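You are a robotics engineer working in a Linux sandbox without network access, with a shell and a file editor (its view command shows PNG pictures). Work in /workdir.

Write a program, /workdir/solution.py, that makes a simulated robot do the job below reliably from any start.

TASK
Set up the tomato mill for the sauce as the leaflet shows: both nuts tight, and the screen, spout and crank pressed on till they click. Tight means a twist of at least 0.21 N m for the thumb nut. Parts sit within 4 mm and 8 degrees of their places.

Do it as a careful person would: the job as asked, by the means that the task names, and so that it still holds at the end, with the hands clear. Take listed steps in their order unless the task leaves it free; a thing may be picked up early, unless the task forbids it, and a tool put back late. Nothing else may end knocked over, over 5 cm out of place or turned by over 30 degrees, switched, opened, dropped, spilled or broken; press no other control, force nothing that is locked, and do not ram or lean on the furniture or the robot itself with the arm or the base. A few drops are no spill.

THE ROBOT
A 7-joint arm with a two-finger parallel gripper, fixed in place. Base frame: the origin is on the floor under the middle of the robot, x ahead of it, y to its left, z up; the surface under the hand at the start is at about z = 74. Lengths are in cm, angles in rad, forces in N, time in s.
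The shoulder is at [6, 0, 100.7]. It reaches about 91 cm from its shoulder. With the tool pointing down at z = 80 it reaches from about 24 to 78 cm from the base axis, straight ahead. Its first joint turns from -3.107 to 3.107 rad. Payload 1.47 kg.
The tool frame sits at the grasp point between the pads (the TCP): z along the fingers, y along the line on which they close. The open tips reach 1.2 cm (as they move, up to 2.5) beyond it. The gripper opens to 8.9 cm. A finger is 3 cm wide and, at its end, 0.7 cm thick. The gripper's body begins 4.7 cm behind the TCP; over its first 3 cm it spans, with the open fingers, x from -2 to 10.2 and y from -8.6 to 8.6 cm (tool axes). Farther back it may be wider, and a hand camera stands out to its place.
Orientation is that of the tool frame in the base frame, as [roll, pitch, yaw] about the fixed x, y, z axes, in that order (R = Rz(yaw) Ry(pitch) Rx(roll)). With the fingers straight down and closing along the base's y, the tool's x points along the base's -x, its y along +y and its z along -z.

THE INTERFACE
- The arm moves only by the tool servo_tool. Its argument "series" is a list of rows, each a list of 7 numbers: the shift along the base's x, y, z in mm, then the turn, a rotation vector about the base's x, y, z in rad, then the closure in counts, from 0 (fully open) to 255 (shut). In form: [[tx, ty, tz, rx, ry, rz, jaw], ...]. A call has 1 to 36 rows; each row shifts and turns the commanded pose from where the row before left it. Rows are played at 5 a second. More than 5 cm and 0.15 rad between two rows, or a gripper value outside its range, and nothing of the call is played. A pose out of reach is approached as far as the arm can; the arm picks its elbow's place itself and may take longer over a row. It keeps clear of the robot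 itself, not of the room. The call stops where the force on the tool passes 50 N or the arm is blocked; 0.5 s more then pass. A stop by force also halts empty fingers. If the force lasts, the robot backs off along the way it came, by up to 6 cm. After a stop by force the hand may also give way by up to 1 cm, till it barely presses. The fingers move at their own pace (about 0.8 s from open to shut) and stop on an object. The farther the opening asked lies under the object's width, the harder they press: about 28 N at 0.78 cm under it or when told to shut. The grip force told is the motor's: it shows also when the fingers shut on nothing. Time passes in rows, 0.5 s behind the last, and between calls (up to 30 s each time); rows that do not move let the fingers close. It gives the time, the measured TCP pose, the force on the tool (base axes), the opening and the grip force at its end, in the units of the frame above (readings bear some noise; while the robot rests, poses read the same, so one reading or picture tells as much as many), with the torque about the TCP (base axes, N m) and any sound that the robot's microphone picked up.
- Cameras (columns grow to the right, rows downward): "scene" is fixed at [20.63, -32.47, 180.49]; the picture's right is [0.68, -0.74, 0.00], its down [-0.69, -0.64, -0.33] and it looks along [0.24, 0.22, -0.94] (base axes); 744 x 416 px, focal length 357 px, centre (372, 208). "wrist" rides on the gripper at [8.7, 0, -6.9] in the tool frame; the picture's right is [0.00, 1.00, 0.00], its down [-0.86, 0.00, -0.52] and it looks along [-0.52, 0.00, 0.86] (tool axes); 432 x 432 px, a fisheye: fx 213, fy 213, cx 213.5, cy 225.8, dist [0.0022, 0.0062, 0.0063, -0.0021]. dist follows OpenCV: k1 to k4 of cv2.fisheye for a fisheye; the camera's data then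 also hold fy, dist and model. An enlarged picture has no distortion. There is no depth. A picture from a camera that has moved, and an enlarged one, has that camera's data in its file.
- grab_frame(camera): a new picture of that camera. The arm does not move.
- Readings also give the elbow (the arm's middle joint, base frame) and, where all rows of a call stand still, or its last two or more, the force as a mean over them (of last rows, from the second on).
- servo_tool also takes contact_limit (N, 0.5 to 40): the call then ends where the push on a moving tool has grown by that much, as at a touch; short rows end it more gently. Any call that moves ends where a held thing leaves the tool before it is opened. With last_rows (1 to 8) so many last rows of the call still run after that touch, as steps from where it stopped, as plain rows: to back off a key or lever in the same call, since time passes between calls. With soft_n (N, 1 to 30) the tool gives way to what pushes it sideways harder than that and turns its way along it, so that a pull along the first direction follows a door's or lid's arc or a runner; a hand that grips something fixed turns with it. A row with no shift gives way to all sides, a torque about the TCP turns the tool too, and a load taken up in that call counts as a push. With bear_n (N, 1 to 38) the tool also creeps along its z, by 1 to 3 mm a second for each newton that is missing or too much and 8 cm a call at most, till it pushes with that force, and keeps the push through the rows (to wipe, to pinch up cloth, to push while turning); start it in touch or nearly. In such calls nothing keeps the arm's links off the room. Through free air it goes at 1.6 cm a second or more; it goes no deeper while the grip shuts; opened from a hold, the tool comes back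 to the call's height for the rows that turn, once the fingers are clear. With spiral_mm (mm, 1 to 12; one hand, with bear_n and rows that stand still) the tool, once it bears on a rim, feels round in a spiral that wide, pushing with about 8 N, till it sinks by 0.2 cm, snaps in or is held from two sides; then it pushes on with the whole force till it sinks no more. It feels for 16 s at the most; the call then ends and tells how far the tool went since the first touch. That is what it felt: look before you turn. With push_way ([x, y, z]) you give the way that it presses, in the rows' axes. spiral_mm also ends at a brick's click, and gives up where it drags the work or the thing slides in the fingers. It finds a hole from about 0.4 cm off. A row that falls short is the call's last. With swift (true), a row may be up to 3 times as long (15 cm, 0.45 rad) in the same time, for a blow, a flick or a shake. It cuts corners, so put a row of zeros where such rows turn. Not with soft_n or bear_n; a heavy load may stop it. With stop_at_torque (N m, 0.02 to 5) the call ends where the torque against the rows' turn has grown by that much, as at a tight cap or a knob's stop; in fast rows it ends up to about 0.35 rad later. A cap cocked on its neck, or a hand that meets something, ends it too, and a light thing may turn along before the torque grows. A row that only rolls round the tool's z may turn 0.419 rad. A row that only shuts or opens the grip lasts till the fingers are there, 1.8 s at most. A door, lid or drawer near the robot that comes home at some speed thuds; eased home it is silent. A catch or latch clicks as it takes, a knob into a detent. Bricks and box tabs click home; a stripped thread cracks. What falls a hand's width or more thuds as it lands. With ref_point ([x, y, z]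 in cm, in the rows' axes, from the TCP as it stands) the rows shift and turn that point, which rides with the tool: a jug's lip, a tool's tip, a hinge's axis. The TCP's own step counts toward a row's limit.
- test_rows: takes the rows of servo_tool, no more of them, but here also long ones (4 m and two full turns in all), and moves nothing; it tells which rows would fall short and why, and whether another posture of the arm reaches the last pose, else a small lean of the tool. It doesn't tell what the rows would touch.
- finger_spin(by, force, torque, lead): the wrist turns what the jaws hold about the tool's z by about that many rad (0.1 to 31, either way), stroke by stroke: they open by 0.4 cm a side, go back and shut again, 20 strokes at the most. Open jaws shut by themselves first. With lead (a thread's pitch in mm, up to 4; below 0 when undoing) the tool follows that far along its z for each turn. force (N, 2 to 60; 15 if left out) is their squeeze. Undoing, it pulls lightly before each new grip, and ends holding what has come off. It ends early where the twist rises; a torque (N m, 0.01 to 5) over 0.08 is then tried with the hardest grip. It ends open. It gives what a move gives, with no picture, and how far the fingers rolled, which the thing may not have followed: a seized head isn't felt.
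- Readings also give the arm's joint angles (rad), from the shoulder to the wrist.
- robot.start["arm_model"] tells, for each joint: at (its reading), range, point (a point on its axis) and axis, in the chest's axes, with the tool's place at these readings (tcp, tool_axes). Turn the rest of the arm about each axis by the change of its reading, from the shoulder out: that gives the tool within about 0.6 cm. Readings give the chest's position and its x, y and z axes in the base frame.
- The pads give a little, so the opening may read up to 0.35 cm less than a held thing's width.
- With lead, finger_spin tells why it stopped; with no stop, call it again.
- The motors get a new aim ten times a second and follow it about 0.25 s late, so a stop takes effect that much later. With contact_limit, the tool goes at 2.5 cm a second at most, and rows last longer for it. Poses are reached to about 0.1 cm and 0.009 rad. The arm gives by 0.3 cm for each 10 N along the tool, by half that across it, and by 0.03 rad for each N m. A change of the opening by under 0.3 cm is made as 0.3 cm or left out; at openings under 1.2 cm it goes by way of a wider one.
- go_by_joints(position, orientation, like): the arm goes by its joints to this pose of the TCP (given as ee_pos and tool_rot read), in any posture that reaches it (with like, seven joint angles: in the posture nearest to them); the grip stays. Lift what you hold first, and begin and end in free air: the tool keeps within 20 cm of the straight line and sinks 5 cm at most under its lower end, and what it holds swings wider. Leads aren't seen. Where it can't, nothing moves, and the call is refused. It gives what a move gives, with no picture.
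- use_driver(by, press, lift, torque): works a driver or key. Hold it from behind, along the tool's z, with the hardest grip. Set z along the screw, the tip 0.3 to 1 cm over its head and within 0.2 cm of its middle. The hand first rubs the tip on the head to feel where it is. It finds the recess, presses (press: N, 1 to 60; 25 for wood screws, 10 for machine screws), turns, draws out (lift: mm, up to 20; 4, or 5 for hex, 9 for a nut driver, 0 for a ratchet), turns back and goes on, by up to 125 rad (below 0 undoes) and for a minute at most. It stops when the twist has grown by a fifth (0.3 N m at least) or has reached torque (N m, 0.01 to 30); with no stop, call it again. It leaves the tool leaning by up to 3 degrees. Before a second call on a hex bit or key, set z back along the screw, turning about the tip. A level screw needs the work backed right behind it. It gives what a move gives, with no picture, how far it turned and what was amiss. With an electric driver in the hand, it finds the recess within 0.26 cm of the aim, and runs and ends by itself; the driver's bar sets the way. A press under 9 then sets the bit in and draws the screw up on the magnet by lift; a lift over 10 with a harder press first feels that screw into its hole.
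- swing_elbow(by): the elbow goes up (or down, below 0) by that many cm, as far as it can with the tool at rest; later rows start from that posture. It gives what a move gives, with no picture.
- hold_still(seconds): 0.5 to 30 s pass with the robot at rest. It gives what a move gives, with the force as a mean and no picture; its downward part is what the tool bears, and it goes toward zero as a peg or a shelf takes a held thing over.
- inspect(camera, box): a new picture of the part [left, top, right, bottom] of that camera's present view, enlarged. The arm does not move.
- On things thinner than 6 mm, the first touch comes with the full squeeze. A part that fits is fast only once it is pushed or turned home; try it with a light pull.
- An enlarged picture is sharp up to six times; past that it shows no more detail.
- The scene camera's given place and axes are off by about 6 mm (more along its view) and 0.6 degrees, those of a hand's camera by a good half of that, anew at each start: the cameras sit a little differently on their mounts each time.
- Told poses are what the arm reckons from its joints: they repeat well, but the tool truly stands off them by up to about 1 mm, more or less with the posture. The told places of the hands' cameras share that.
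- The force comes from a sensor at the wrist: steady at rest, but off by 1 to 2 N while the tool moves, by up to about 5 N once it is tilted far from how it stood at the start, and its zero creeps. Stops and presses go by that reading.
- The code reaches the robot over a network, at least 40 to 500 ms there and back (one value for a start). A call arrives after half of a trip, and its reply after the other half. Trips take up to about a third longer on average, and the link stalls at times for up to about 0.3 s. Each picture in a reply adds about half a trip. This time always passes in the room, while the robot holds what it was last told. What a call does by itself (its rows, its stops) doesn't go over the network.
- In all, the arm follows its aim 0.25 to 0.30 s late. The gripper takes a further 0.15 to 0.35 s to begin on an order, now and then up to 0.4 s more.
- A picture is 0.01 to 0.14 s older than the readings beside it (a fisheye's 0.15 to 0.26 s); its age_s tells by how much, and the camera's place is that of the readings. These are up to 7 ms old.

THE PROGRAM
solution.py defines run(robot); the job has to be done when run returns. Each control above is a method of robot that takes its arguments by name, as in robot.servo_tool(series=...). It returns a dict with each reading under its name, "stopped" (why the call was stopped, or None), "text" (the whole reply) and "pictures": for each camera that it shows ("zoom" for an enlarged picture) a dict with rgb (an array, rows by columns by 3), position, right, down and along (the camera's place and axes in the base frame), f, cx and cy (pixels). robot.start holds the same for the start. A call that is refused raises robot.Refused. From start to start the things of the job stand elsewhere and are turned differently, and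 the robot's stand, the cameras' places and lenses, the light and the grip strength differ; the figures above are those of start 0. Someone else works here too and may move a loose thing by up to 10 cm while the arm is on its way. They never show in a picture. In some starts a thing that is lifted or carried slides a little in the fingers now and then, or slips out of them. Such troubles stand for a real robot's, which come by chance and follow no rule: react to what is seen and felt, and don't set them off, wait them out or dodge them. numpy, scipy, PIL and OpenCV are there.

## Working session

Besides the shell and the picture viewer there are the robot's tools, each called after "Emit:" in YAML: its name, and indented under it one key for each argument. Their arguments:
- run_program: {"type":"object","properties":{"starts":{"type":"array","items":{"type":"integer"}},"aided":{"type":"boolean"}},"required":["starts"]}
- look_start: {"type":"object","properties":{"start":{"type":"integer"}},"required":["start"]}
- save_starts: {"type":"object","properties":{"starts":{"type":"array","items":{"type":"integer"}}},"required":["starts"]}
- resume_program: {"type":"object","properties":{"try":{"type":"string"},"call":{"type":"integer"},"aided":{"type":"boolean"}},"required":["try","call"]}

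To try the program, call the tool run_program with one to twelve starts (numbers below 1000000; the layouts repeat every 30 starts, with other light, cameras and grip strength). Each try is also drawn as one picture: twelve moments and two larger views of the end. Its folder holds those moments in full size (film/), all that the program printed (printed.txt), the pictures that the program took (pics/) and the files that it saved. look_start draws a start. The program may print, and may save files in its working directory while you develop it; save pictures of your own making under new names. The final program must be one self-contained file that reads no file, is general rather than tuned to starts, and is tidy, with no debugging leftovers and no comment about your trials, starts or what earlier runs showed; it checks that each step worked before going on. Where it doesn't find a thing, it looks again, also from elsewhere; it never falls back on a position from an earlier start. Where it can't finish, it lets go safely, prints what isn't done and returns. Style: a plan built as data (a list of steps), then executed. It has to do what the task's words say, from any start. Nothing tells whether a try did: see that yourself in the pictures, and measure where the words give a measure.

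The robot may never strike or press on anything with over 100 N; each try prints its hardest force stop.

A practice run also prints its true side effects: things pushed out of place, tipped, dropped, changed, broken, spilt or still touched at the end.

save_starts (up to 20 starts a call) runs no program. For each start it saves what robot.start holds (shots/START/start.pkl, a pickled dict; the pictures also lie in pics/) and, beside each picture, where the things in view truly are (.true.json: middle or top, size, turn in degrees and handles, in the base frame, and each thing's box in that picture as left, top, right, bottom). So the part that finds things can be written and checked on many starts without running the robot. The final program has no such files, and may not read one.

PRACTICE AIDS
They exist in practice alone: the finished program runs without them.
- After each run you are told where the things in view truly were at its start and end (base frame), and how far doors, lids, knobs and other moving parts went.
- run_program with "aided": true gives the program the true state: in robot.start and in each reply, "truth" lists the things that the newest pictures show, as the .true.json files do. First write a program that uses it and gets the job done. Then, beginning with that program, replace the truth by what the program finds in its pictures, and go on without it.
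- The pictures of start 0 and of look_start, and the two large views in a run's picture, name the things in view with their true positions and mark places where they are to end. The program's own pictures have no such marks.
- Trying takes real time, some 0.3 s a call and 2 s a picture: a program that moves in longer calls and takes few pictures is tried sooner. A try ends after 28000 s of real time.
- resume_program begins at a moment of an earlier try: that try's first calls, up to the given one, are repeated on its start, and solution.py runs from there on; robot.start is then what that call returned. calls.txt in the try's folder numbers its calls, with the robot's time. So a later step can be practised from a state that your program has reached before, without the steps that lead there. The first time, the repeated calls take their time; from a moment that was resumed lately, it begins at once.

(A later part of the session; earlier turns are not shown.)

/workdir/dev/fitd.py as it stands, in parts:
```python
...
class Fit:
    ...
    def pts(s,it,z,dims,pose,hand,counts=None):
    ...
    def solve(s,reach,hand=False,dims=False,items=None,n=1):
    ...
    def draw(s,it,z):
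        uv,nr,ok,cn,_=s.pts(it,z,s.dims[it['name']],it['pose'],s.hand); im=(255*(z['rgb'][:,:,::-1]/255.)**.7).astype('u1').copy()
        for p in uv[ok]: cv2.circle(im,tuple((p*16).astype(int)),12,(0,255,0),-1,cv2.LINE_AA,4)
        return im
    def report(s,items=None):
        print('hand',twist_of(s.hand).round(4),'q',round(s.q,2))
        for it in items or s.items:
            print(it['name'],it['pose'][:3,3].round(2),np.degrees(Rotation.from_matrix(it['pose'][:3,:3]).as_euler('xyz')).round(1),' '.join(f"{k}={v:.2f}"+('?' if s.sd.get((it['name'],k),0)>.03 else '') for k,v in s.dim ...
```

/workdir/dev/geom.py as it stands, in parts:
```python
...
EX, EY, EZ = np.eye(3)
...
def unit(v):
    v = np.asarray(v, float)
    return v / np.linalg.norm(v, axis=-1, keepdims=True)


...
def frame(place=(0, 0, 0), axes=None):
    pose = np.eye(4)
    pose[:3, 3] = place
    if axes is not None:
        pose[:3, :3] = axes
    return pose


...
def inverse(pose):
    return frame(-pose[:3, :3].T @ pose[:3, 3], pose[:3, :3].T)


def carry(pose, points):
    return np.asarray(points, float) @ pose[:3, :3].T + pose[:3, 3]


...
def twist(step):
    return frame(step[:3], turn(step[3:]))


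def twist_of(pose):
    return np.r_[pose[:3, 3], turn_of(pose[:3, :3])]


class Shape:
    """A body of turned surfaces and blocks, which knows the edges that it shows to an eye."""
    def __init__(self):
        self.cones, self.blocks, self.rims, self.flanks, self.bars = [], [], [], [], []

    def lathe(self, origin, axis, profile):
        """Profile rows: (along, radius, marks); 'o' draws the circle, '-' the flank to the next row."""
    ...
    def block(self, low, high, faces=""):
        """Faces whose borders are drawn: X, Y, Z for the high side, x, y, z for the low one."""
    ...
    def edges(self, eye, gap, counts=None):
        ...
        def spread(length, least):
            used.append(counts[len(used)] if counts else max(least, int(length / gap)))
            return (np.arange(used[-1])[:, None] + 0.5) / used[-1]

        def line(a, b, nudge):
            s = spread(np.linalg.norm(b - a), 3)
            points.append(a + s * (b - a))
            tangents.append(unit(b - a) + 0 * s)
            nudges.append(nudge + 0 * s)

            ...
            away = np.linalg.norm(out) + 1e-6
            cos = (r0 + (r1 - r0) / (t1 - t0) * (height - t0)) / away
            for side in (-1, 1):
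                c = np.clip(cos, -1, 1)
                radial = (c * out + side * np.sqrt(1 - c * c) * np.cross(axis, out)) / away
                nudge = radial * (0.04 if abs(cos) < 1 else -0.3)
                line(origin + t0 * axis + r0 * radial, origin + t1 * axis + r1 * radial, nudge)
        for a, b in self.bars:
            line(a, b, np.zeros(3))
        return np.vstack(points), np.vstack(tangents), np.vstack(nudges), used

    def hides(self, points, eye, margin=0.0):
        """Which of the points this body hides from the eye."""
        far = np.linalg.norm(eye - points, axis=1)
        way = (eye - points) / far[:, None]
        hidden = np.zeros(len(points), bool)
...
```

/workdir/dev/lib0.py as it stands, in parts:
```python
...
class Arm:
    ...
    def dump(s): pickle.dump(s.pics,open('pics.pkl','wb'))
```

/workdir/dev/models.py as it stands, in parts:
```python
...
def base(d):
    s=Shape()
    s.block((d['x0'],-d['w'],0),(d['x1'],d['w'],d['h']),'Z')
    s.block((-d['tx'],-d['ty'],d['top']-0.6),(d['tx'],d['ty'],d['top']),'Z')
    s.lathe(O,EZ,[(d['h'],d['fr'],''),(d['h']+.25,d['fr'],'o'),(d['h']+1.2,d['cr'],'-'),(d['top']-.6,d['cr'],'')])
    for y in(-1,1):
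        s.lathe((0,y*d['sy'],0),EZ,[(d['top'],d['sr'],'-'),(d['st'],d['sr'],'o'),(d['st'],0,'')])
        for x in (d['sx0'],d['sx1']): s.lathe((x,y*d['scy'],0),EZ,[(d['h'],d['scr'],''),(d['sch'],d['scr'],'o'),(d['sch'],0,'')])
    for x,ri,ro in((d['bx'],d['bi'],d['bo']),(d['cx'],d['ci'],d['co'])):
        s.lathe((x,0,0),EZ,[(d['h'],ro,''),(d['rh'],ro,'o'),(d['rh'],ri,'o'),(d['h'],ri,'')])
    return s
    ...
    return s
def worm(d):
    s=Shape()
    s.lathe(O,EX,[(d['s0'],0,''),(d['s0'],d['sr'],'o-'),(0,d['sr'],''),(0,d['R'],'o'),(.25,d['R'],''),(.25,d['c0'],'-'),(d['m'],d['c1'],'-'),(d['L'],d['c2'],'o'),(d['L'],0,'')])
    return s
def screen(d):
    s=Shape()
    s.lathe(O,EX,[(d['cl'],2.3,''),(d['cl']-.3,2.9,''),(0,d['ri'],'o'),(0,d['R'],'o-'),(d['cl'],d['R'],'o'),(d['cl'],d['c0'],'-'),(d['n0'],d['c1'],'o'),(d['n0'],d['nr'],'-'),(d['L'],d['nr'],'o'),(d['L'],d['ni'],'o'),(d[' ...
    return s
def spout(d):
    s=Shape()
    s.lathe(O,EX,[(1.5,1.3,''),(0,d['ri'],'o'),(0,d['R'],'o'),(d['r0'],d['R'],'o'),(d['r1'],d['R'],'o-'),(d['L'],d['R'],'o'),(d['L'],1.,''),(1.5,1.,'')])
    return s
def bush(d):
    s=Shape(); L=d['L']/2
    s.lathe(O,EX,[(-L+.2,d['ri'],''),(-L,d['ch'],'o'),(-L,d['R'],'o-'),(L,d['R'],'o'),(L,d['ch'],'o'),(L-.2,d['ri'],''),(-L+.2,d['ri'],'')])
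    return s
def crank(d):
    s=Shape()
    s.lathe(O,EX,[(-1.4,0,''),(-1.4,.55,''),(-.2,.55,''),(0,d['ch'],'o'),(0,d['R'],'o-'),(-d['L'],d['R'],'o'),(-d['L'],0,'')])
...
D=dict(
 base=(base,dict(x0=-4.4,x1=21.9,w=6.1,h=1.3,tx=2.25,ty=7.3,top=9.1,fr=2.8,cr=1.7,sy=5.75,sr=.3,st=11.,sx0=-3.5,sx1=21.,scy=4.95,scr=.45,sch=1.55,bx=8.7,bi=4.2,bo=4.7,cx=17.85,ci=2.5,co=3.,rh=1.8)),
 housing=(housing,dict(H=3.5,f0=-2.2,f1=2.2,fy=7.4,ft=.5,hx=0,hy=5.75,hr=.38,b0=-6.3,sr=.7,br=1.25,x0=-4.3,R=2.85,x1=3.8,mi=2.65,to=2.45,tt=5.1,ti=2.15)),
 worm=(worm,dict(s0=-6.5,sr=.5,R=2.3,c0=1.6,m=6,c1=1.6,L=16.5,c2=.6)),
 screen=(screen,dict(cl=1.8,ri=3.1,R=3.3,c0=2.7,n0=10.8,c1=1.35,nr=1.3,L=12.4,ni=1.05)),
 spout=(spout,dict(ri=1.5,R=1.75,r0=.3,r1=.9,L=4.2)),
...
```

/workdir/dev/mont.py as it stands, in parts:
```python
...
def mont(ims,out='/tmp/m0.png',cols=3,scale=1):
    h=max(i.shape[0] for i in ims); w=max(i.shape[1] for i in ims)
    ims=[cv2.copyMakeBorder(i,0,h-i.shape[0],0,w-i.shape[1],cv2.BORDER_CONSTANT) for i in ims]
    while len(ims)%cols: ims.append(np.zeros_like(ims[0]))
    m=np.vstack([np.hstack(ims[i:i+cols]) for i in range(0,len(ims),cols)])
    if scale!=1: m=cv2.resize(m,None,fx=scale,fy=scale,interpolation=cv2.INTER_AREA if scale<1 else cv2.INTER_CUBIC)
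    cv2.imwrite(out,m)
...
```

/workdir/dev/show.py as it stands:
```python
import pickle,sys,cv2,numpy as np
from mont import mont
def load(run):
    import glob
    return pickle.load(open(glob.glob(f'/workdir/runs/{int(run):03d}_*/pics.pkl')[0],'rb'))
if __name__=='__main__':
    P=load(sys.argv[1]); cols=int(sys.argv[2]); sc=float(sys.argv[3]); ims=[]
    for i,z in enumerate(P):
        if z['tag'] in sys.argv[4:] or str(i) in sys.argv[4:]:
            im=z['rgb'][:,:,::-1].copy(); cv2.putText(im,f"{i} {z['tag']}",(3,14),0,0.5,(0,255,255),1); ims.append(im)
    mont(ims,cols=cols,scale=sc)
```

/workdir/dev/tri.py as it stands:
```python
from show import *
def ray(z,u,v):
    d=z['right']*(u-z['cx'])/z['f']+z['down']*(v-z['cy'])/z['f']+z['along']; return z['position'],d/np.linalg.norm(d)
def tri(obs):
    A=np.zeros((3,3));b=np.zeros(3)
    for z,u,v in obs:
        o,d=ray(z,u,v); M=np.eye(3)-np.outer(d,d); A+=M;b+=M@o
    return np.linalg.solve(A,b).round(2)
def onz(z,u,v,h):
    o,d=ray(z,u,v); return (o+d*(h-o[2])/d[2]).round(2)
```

View /tmp/m1.png

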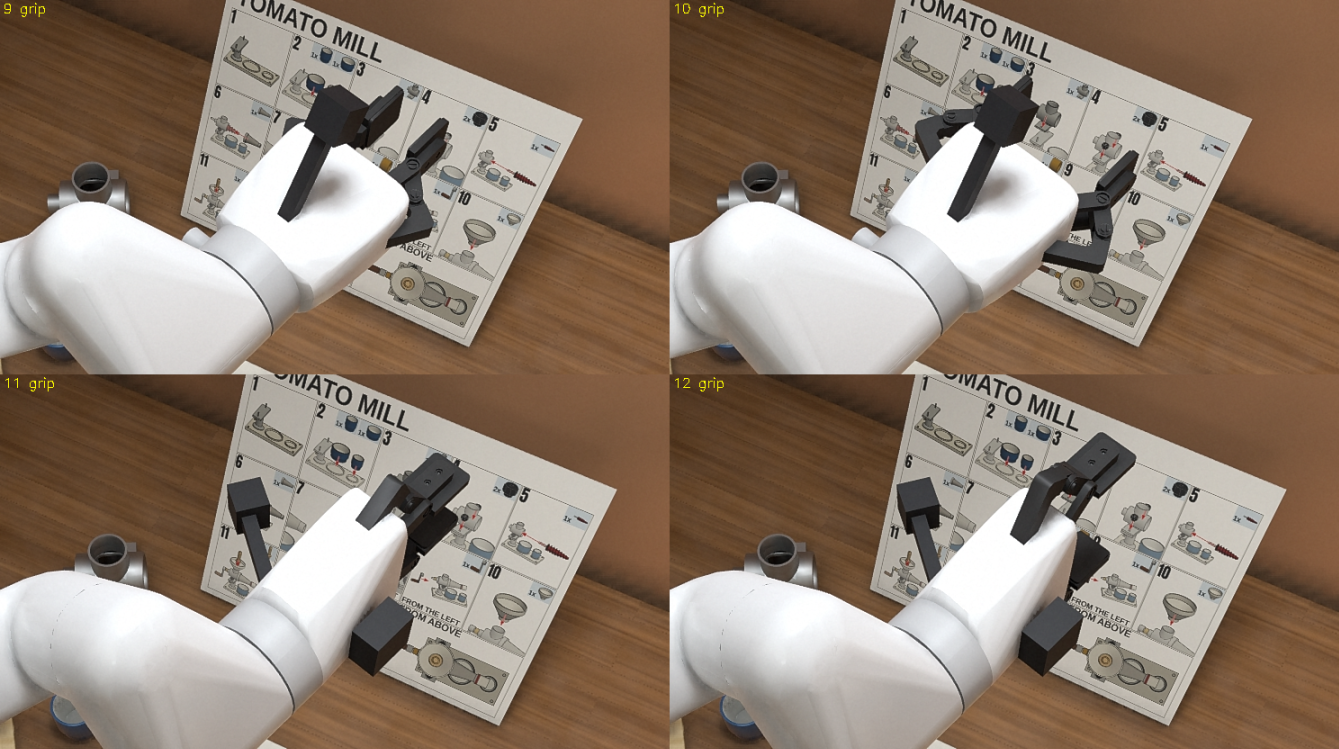

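View /tmp/m0.png

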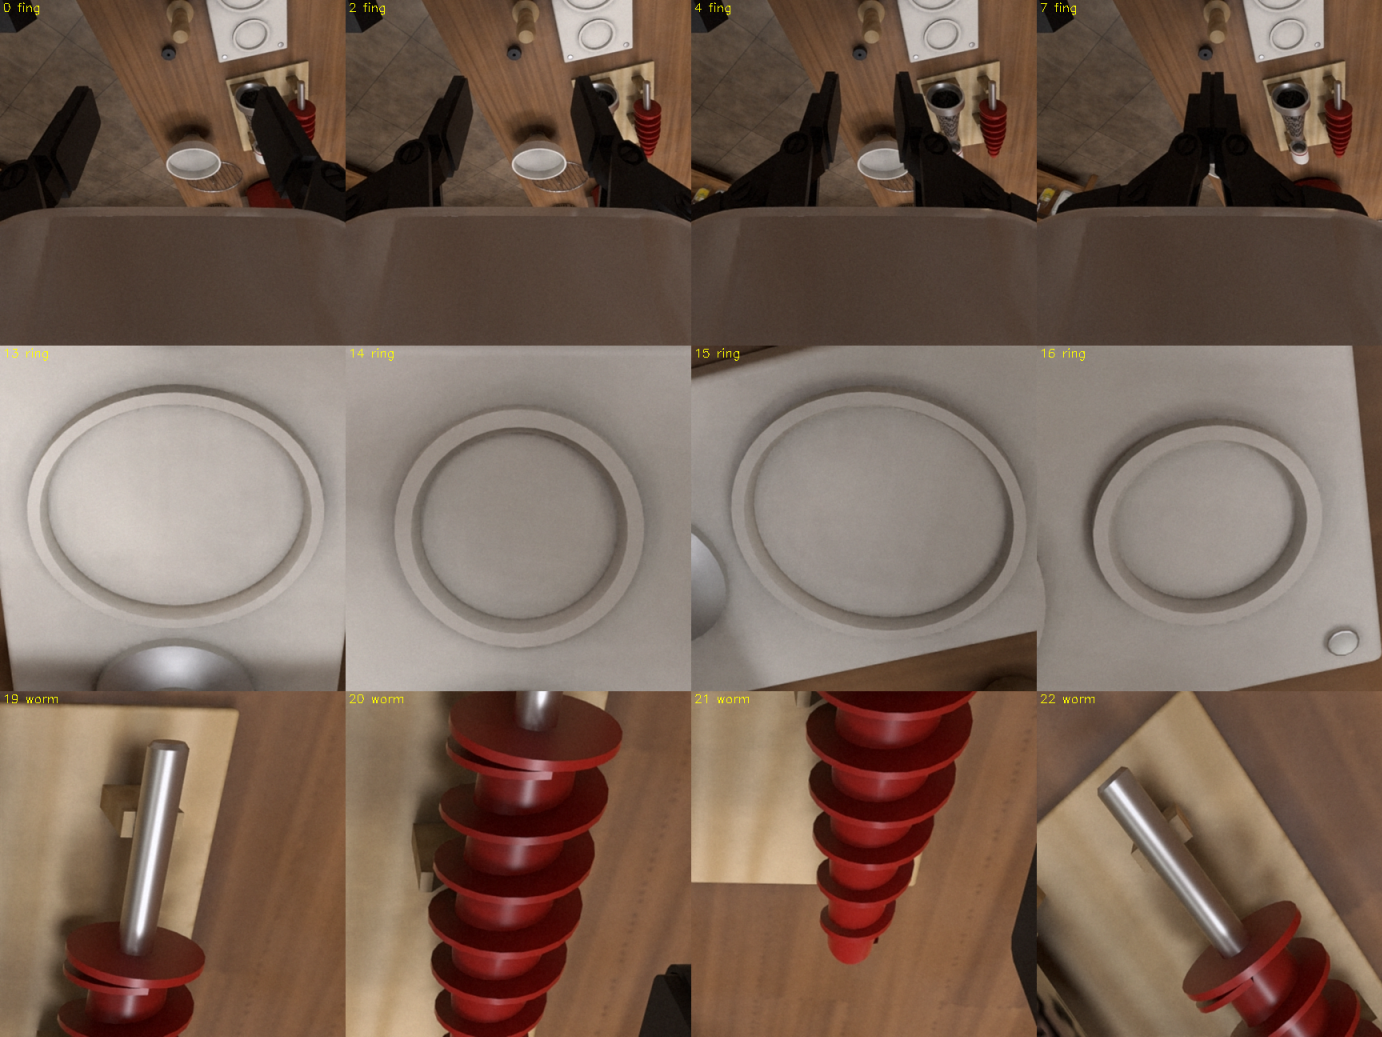

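```bash
cd /workdir/dev; python3 - <<'E'
import re
s=open('geom.py').read()
s=s.replace("self.cones, self.blocks, self.rims, self.flanks, self.bars = [], [], [], [], []","self.cones, self.blocks, self.rims, self.flanks, self.bars, self.curves = [], [], [], [], [], []")
s=s.replace("""            line(a, b, np.zeros(3))
""","""            line(a, b, np.zeros(3))
        for curve, length in self.curves:
            s = spread(length, 12)[:, 0]
            points.append(curve(s))
            tangents.append(unit(curve(s + 1e-4) - points[-1]))
            nudges.append(0 * points[-1])
""")
open('geom.py','w').write(s)
s=open('models.py').read()
s=s.replace("""(d['rh'],ro,'o'),(d['rh'],ri,'o'),(d['h'],ri,'')])""","""(d['rh'],ro,'o'),(d['rh'],ri,'o'),(d['h'],ri-d['cf'],'o')])""").replace("rh=1.8)","rh=1.8,cf=.2)")
s=s.replace("def screen(d)","""def worm(d):
    s=Shape()
    rr=lambda t:np.interp(t,[d['m'],d['e']],[d['R'],d['re']])
    s.lathe(O,EX,[(d['s0'],0,''),(d['s0'],d['sr']-.1,'o'),(d['s0']+.15,d['sr'],'-'),(0,d['sr'],''),(0,d['R'],'o'),(d['dt'],d['R'],'o'),(d['dt'],d['R']-.15,''),(d['m'],d['R']-.15,''),(d['e'],d['re']-.15,''),(d['e'],d['c1'],'-'),(d['L'],d['c2'],'o'),(d['L'],0,'')])
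    for k in(-1,1):
        def c(u,k=k):
            t=.6+u*14.4; a=HAND*2*np.pi*(t-.6)/d['p']
            return np.c_[t+k*d['th'],rr(t)*np.cos(a),rr(t)*np.sin(a)]
        s.curves.append((c,80))
    return s
HAND=1
def fingers(d):
    s=Shape(); w=d['w']/2; z=1.2+np.sqrt(5.5**2-(3.5465-4.44+w)**2)-4.2039+d['dz']
    for k in(-1,1):
        y=k*(w+d['dy'])
        s.bars+=[(np.array([-1.1,y,z]),np.array([1.1,y,z])),(np.array([-d['x'],y,z-.4]),np.array([-d['x'],y,z-3.2])),(np.array([d['x2'],k*(w+d['t0']),z-.5]),np.array([d['x2'],k*(w+d['t1']),z-1.5]))]
    return s
def screen(d)""")
s=s.replace("worm=(worm,dict(s0=-6.5,sr=.5,R=2.3,c0=1.6,m=6,c1=1.6,L=16.5,c2=.6))","worm=(worm,dict(s0=-6.5,sr=.5,R=2.3,dt=.25,m=7.5,e=15.4,re=1.05,c1=.8,L=16.45,c2=.65,p=2.,th=.11))")
open('models.py','w').write(s)
E
cat > f3.py <<'E'
from fitd import *
import models
P=load(4);Q=load(5);S=load(6);r=np.radians
F=pickle.load(open('F2.pkl','rb')); N={it['name']:it for it in F.items}
F.dims['base'].update(bx=8.7,bi=4.3,bo=4.65,cx=18.3,ci=2.6,co=2.95,rh=1.6,cf=.2)
N['base']['pics']+=[z for z in S if z['tag']=='ring']
F.solve(.15,dims=True,items=[N['base']],n=4); F.report([N['base']])
w=N['worm']; w['pics']=[Q[46],Q[50],Q[54],Q[58]]+S[19:25]; F.dims['worm']=dict(D['worm'][1]); w['fixed']=('e',); w['free']=[0,1,2,3,4,5]
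p0=w['pose'].copy(); best=[]
for h in(1,-1):
  for p in (1.8,1.9,2.,2.1):
    for a in range(0,360,45):
        models.HAND=h; F.dims['worm']['p']=p; w['pose']=p0@twist([0,0,0,r(a),0,0]); w['free']=[3]; pp=w['pics']; w['pics']=pp[1:3]; F.solve(.15,items=[w]); w['pics']=pp; best.append((F.q,h,p,a,w['pose']))
best.sort(key=lambda x:-x[0]); print([b[:4] for b in best[:4]])
_,models.HAND,F.dims['worm']['p'],_,w['pose']=best[0]; w['free']=[0,1,2,3,4,5]
F.solve(.15,dims=True,items=[w],n=4);F.solve(.08,dims=True,items=[w],n=3); F.report([w])
F.dims['bowl'].update(f=4.0,k=1.5,dr=0,R=4.5,H=5,ri=4.2);F.dims['cup'].update(f=2.3,k=1.5,dr=0,R=2.8,H=5,ri=2.5);F.dims['spout']['ri']=1.55; F.dims['hopper'].update(fr=2.3,fl=1.8)
I=[N[k] for k in('bowl','cup','spout','hopper')]
F.solve(.08,dims=True,items=I,n=3);F.report(I)
pickle.dump(F,open('F3.pkl','wb'))
fi=[z for z in S if z['tag']=='fing']; ims=[]
D['fingers']=(models.fingers,{})
for z in (fi[0],fi[2],fi[4],fi[5]):
    z['fing']=False; z['gap']=.1
    F.dims['fingers']=dict(w=z['w'],dz=0,dy=0,x=1.5,x2=1.5,t0=.6,t1=.6); it=dict(name='fingers',pose=frame(z['tp'],z['tR']),pics=[z],free=[],fixed=('w','x2'))
    F.solve(.15,dims=True,items=[it],n=3);F.report([it]); ims.append(cv2.resize(F.draw(it,z)[60:276,:432],None,fx=2,fy=2))
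mont([F.draw(N[n],z) for n,z in [('base',S[13]),('base',S[16]),('worm',Q[54]),('worm',S[20])]],cols=4,out='/tmp/m1.png',scale=.8)
mont(ims[:3:2],cols=2,scale=.8)
cv2.imwrite('/tmp/m0.png',np.vstack([cv2.imread('/tmp/m1.png')[:,:1380],cv2.imread('/tmp/m0.png')[:,:1380]]))
from tri import *
def t(i,x,y): return (S[i],x/.9-744*((i-9)%2),y/.9-416*((i-9)//2))
def tool(o,ax,val):
    z=o[0]; T=inverse(frame(z['tp'],z['tR'])); p,d=ray(*o); p=carry(T,p); d=T[:3,:3]@d; return (p+d*(val-p[ax])/d[ax]).round(1)
print('cube top corners y=-1.5',[tool(t(11,x,y),1,-1.5) for x,y in[(381,596),(412,620),(381,651),(351,632)]])
print('cam top',[tool(t(11,x,y),1,-1.5) for x,y in[(228,484),(261,478),(270,506),(236,513)]])
print('knuckle',[tool(t(9,x,y),0,.6) for x,y in[(431,232),(388,243),(421,195),(411,165),(449,128),(424,165)]],[tool(t(10,x,y),0,.6) for x,y in[(1106,262),(1044,260),(1110,205),(1138,165)]])
print('body',[tool(t(9,x,y),0,1.5) for x,y in[(300,123),(403,183),(404,222),(310,310),(218,215)]])
print('V', [carry(inverse(w['pose']),onz(Q[50],x/.85-432*3,y/.85-432,78.)).round(1) for x,y in[(1263,505),(1404,496)]])
print('rack->worm',twist_of(inverse(N['rack']['pose'])@w['pose']).round(2),'screen',twist_of(inverse(N['rack']['pose'])@N['screen']['pose']).round(2),'spout',twist_of(inverse(N['rack']['pose'])@N['spout']['pose']).round(2))
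print('rest->crank',twist_of(inverse(N['rest']['pose'])@N['crank']['pose']).round(2),'bush',twist_of(inverse(N['rest']['pose'])@N['bush']['pose']).round(2))
E
time python3 f3.py; python3 -c "
import json
print({json.load(open(f'/workdir/shots/{i}/pics/000_scene.true.json'))['things'][0]['foot_top_z'][0] for i in range(30)})"
```

```text
hand [ 1.759e-01  5.390e-02 -3.106e-01  5.500e-03 -3.400e-03 -2.000e-04] q 0.77
base [52.86  4.97 74.  ] [  0.    0.  -74.7] x0=-4.97 x1=22.76 w=6.17 h=1.19 tx=2.28 ty=7.29 top=9.00 fr=3.05 cr=1.73 sy=5.80 sr=0.28 st=10.97 sx0=-3.80 sx1=21.59 scy=5.00 scr=0.39 sch=1.51 bx=8.72 bi=4.25 bo=4.69 cx=18.29 ci=2.53 co=2.97 rh=1.24 cf=-0.10
[(np.float64(0.7429973065596374), 1, 2.0, 135), (np.float64(0.6322450299774808), 1, 2.1, 180), (np.float64(0.6177968444212449), 1, 1.9, 45), (np.float64(0.6172190562138598), 1, 2.0, 180)]
hand [ 1.759e-01  5.390e-02 -3.106e-01  5.500e-03 -3.400e-03 -2.000e-04] q 0.74
worm [ 68.9  -26.41  78.87] [124.5  -0.2 -72.6] s0=-6.61 sr=0.53 R=2.33 dt=0.31 m=7.24 e=15.40 re=1.04 c1=0.84 L=16.38 c2=0.61 p=2.00 th=0.13
hand [ 1.759e-01  5.390e-02 -3.106e-01  5.500e-03 -3.400e-03 -2.000e-04] q 0.78
bowl [35.36  4.57 74.  ] [0. 0. 0.] f=3.97 k=1.58? dr=0.03 R=4.50 H=4.92 ri=4.20
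cup [46.28 21.53 74.  ] [0. 0. 0.] f=2.28 k=1.67 dr=0.01 R=2.80 H=4.97 ri=2.49
spout [ 63.76 -38.47  78.98] [  0.    0.  -72.6] ri=1.53 R=1.81 r0=0.30 r1=0.89 L=4.20
hopper [ 48.61 -41.84  74.  ] [0. 0. 0.] bi=1.68 nr=2.00? n=2.00? k=5.55 R=6.01 H=7.40 ri=5.64 fl=1.80 fr=2.30?
hand [ 1.759e-01  5.390e-02 -3.106e-01  5.500e-03 -3.400e-03 -2.000e-04] q 0.8
fingers [ 45.15  -5.   100.01] [-179.9    0.    89.9] w=8.88 dz=-0.23? dy=-0.05? x=1.24? x2=1.50 t0=0.31 t1=0.62?
hand [ 1.759e-01  5.390e-02 -3.106e-01  5.500e-03 -3.400e-03 -2.000e-04] q 0.86
fingers [ 45.15  -5.   100.01] [-179.9    0.    89.9] w=6.08 dz=-0.17? dy=-0.00? x=1.33? x2=1.50 t0=0.78 t1=0.79
hand [ 1.759e-01  5.390e-02 -3.106e-01  5.500e-03 -3.400e-03 -2.000e-04] q 0.86
fingers [ 45.15  -5.   100.01] [-179.9    0.    89.9] w=3.28 dz=-0.20? dy=0.00 x=1.31? x2=1.50 t0=0.76 t1=0.76
hand [ 1.759e-01  5.390e-02 -3.106e-01  5.500e-03 -3.400e-03 -2.000e-04] q 0.86
fingers [ 45.15  -5.   100.01] [-179.9    0.    89.9] w=1.88 dz=-0.21? dy=0.01 x=1.32? x2=1.50 t0=0.74 t1=0.74
cube top corners y=-1.5 [array([-1.5, -1.5, -7. ]), array([-4.3, -1.5, -7.1]), array([ -4.4,  -1.5, -10.4]), array([ -1.9,  -1.5, -10.6])]
cam top [array([13. , -1.5, -7.3]), array([11.6, -1.5, -5.3]), array([ 9.4, -1.5, -6.7]), array([10.8, -1.5, -8.8])]
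knuckle [array([ 0.6,  6.6, -5.4]), array([ 0.6,  5. , -8.1]), array([ 0.6,  4.2, -3.5]), array([ 0.6,  2.1, -2. ]), array([0.6, 2. , 2.4]), array([ 0.6,  2.7, -1.4])] [array([ 0.6,  8.4, -7. ]), array([ 0.6,  5.2, -9.8]), array([ 0.6,  5.7, -3.2]), array([0.6, 5.1, 0.8])]
body [array([ 1.5, -5.8, -5.2]), array([ 1.5,  2.9, -4.2]), array([ 1.5,  5. , -6.6]), array([  1.5,   4.8, -16.1]), array([  1.5,  -4.8, -14.9])]
V [array([6. , 0.7, 2.5]), array([-3.8, -0.3,  1.1])]
rack->worm [-5.38  4.55  4.87  2.17 -0.    0.  ] screen [-1.15e+01 -3.95e+00  5.11e+00  0.00e+00  1.00e-02  0.00e+00] spout [ 4.59 -3.96  4.98  0.    0.    0.  ]
rest->crank [ 1.4   3.51  3.05 -1.56  0.   -0.  ] bush [ 6.21  0.01  2.93  0.    0.   -0.01]
{74.0}
real	0m10.608s
user	0m11.526s
sys	0m0.469s
```

View /tmp/m0.png

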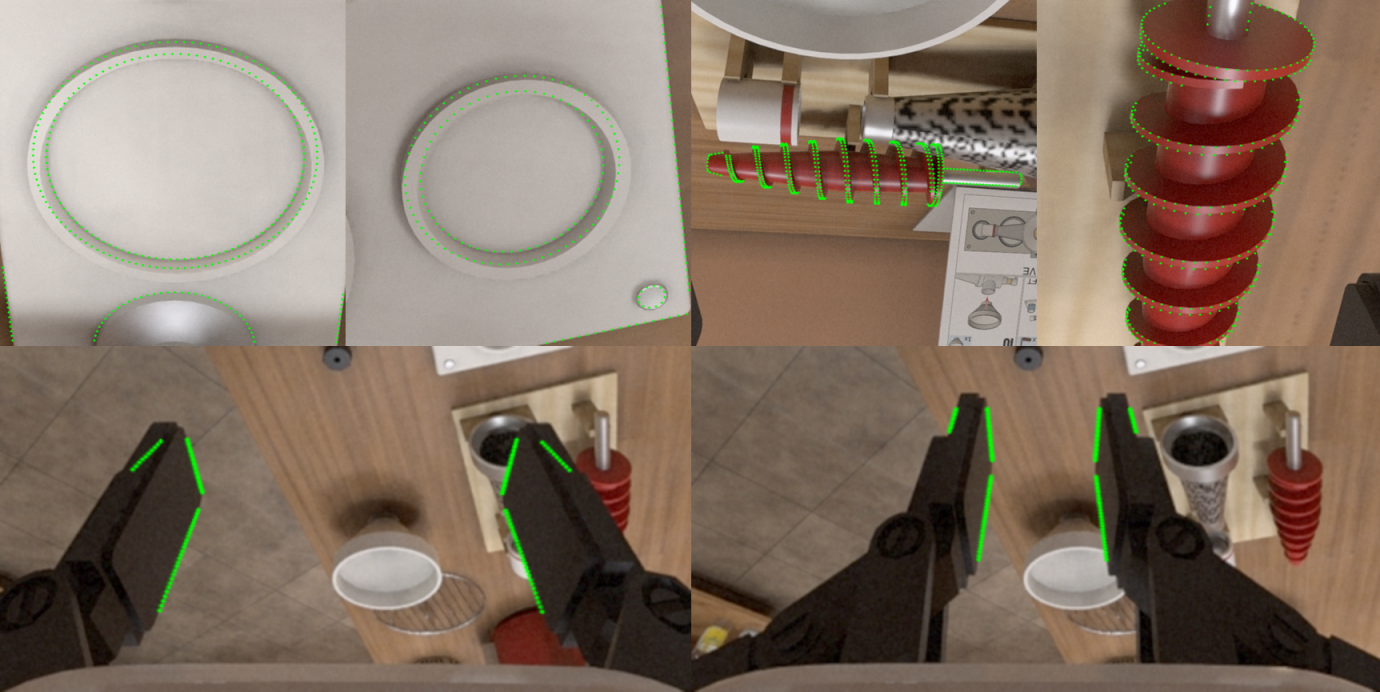

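```bash
cd /workdir/dev; cat > f4.py <<'E'
from fitd import *
P=load(4);Q=load(5);S=load(6);r=np.radians
F=pickle.load(open('F3.pkl','rb')); N={it['name']:it for it in F.items}
def vb(d):
    s=Shape()
    s.block((d['x']-d['t'],d['y']-d['w'],.65),(d['x']+d['t'],d['y']+d['w'],d['h']),'yY'); return s
def vb2(d):
    s=Shape()
    s.block((d['x']-d['t'],d['y']-d['w'],.65),(d['x']+d['t'],d['y']+d['w'],d['h']),'y'); return s
def leaf(d):
    s=Shape(); c=[np.array(v) for v in[(-d['x'],0,d['z0']),(d['x'],0,d['z0']),(d['x'],d['y'],d['z']),(-d['x'],d['y'],d['z'])]]
    s.bars=[(c[i],c[i-1]) for i in range(4)]; return s
I=[]
def add(n,f,pose,pics,**d):
    D[n]=(f,{}); F.dims[n]=d; F.add(n,pose,pics,free=(),fixed=('y',) if f!=leaf else ('x',)); I.append(F.items[-1])
rp=N['rack']['pose']; cp=N['rest']['pose']
add('w1',vb2,rp,[Q[46],Q[50],Q[48],S[19],S[22]],x=-9.4,y=4.55,t=.4,w=1.1,h=4.7)
add('w2',vb2,rp,[Q[46],Q[50],Q[48],S[20],S[23]],x=.1,y=4.55,t=.4,w=2.2,h=3.7)
add('s1',vb2,rp,[Q[44],Q[48],Q[52],Q[56]],x=-10.7,y=-3.95,t=.4,w=3.,h=3.2)
add('s2',vb2,rp,[Q[44],Q[48],Q[52]],x=.1,y=-3.95,t=.4,w=1.7,h=4.2)
add('p1',vb2,rp,[Q[45],Q[49],Q[53]],x=5.3,y=-3.95,t=.4,w=1.9,h=4.)
add('p2',vb2,rp,[Q[45],Q[49],Q[53]],x=8.1,y=-3.95,t=.4,w=1.9,h=4.)
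add('b',vb,cp,[Q[20],Q[23],Q[26]],x=6.2,y=0,t=.5,w=1.3,h=2.4)
add('h',vb,cp,[Q[21],Q[26],Q[29],Q[19]],x=.4,y=3.5,t=.5,w=1.4,h=2.4)
add('k1',vb,cp,[Q[19],Q[28],Q[22]],x=-1.6,y=-3.5,t=.4,w=1.3,h=2.4)
add('k2',vb,cp,[Q[19],Q[28],Q[22]],x=-5,y=-3.5,t=.4,w=1.3,h=2.4)
F.solve(.3,dims=True,items=I,n=3);F.solve(.12,dims=True,items=I,n=3)
for it in I: print(it['name'],{k:round(v,2) for k,v in F.dims[it['name']].items()})
def dr(z,its):
    im=(255*(z['rgb'][:,:,::-1]/255.)**.7).astype('u1').copy()
    for it in its:
        uv,nr,ok,cn,_=F.pts(it,z,F.dims[it['name']],it['pose'],F.hand)
        for p in uv[ok]: cv2.circle(im,tuple((p*16).astype(int)),14,(0,255,0),-1,cv2.LINE_AA,4)
    return im
ims=[dr(z,I[:6]) for z in(Q[48],Q[49],Q[52],S[20])]+[dr(z,I[6:]) for z in(Q[19],Q[26],Q[29])]
z=pickle.load(open('../shots/0/start.pkl','rb'))['pictures']['scene']
from tri import *
bi=inverse(N['base']['pose'])
print([carry(bi,onz(z,u,v,h)).round(1) for u,v,h in[(347,112,74.2),(458,158,74.2),(366,15,100.5),(502,69,100.5)]], carry(bi,[84.8,6.1,74]))
mont(ims,cols=4,scale=.8)
E
python3 f4.py
```

```text
Traceback (most recent call last):
  File "/workdir/dev/f4.py", line 27, in <module>
    F.solve(.3,dims=True,items=I,n=3);F.solve(.12,dims=True,items=I,n=3)
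    ~~~~~~~^^^^^^^^^^^^^^^^^^^^^^^^^^
  File "/workdir/dev/fitd.py", line 46, in solve
    if k[0]=='h': h2=h2@twist(np.eye(6)[k[1]]*e)
                              ~~~~~~~~~^^^^^^
IndexError: only integers, slices (`:`), ellipsis (`...`), numpy.newaxis (`None`) and integer or boolean arrays are valid indices
```

View /tmp/m0.png

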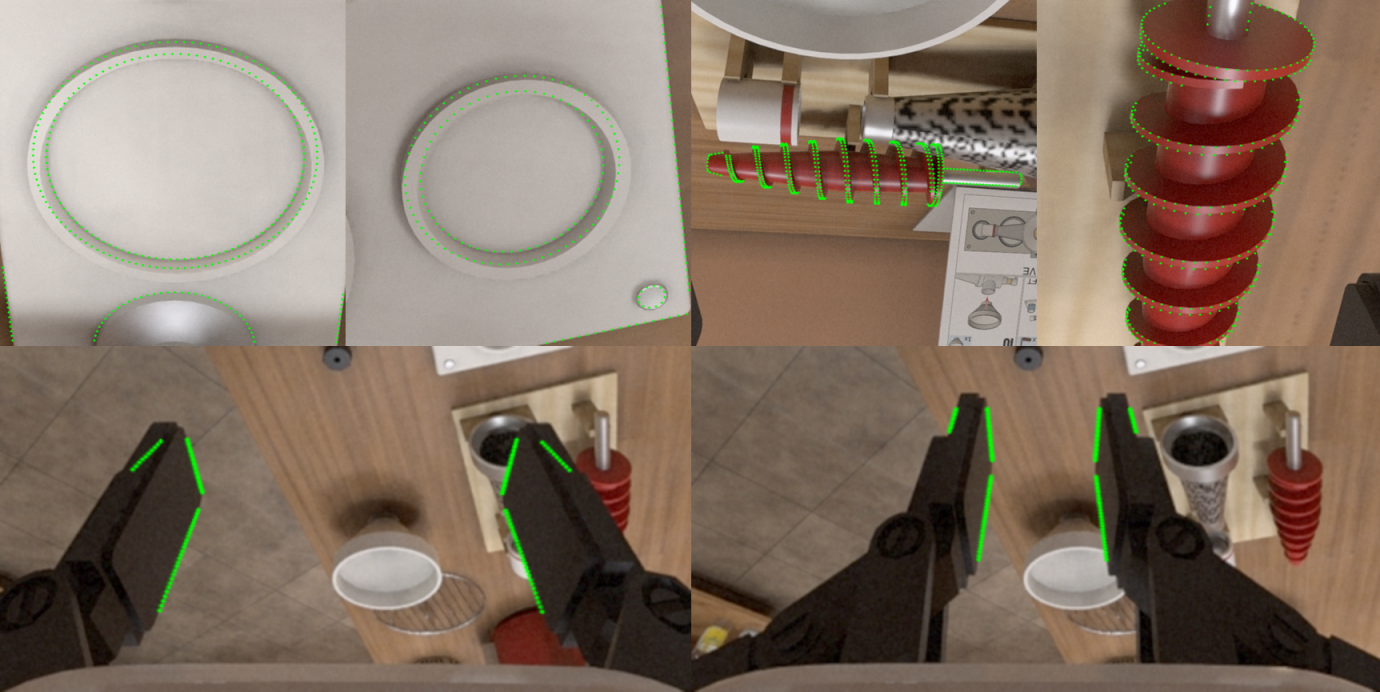

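```bash
cd /workdir/dev; sed -i "s/add('h',vb/add('hub',vb/" f4.py; python3 f4.py
```

```text
w1 {'x': np.float64(-9.45), 'y': 4.55, 't': np.float64(0.44), 'w': np.float64(0.93), 'h': np.float64(4.65)}
w2 {'x': np.float64(0.28), 'y': 4.55, 't': np.float64(0.34), 'w': np.float64(2.28), 'h': np.float64(4.46)}
s1 {'x': np.float64(-10.51), 'y': -3.95, 't': np.float64(0.2), 'w': np.float64(3.04), 'h': np.float64(3.2)}
s2 {'x': np.float64(0.09), 'y': -3.95, 't': np.float64(0.4), 'w': np.float64(1.65), 'h': np.float64(4.35)}
p1 {'x': np.float64(5.19), 'y': -3.95, 't': np.float64(0.4), 'w': np.float64(2.03), 'h': np.float64(4.15)}
p2 {'x': np.float64(8.18), 'y': -3.95, 't': np.float64(0.4), 'w': np.float64(2.02), 'h': np.float64(4.03)}
b {'x': np.float64(6.21), 'y': 0, 't': np.float64(0.6), 'w': np.float64(1.4), 'h': np.float64(2.37)}
hub {'x': np.float64(0.6), 'y': 3.5, 't': np.float64(0.6), 'w': np.float64(1.47), 'h': np.float64(2.75)}
k1 {'x': np.float64(-1.58), 'y': -3.5, 't': np.float64(0.45), 'w': np.float64(1.39), 'h': np.float64(2.37)}
k2 {'x': np.float64(-5.2), 'y': -3.5, 't': np.float64(0.41), 'w': np.float64(1.4), 'h': np.float64(2.32)}
[array([-13.6,  19.6,   0.2]), array([27.7, 20.9,  0.2]), array([-14.5,  36.4,  26.5]), array([27.8, 36.4, 26.5])] [ 7.31914684 31.10639063  0.        ]
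```

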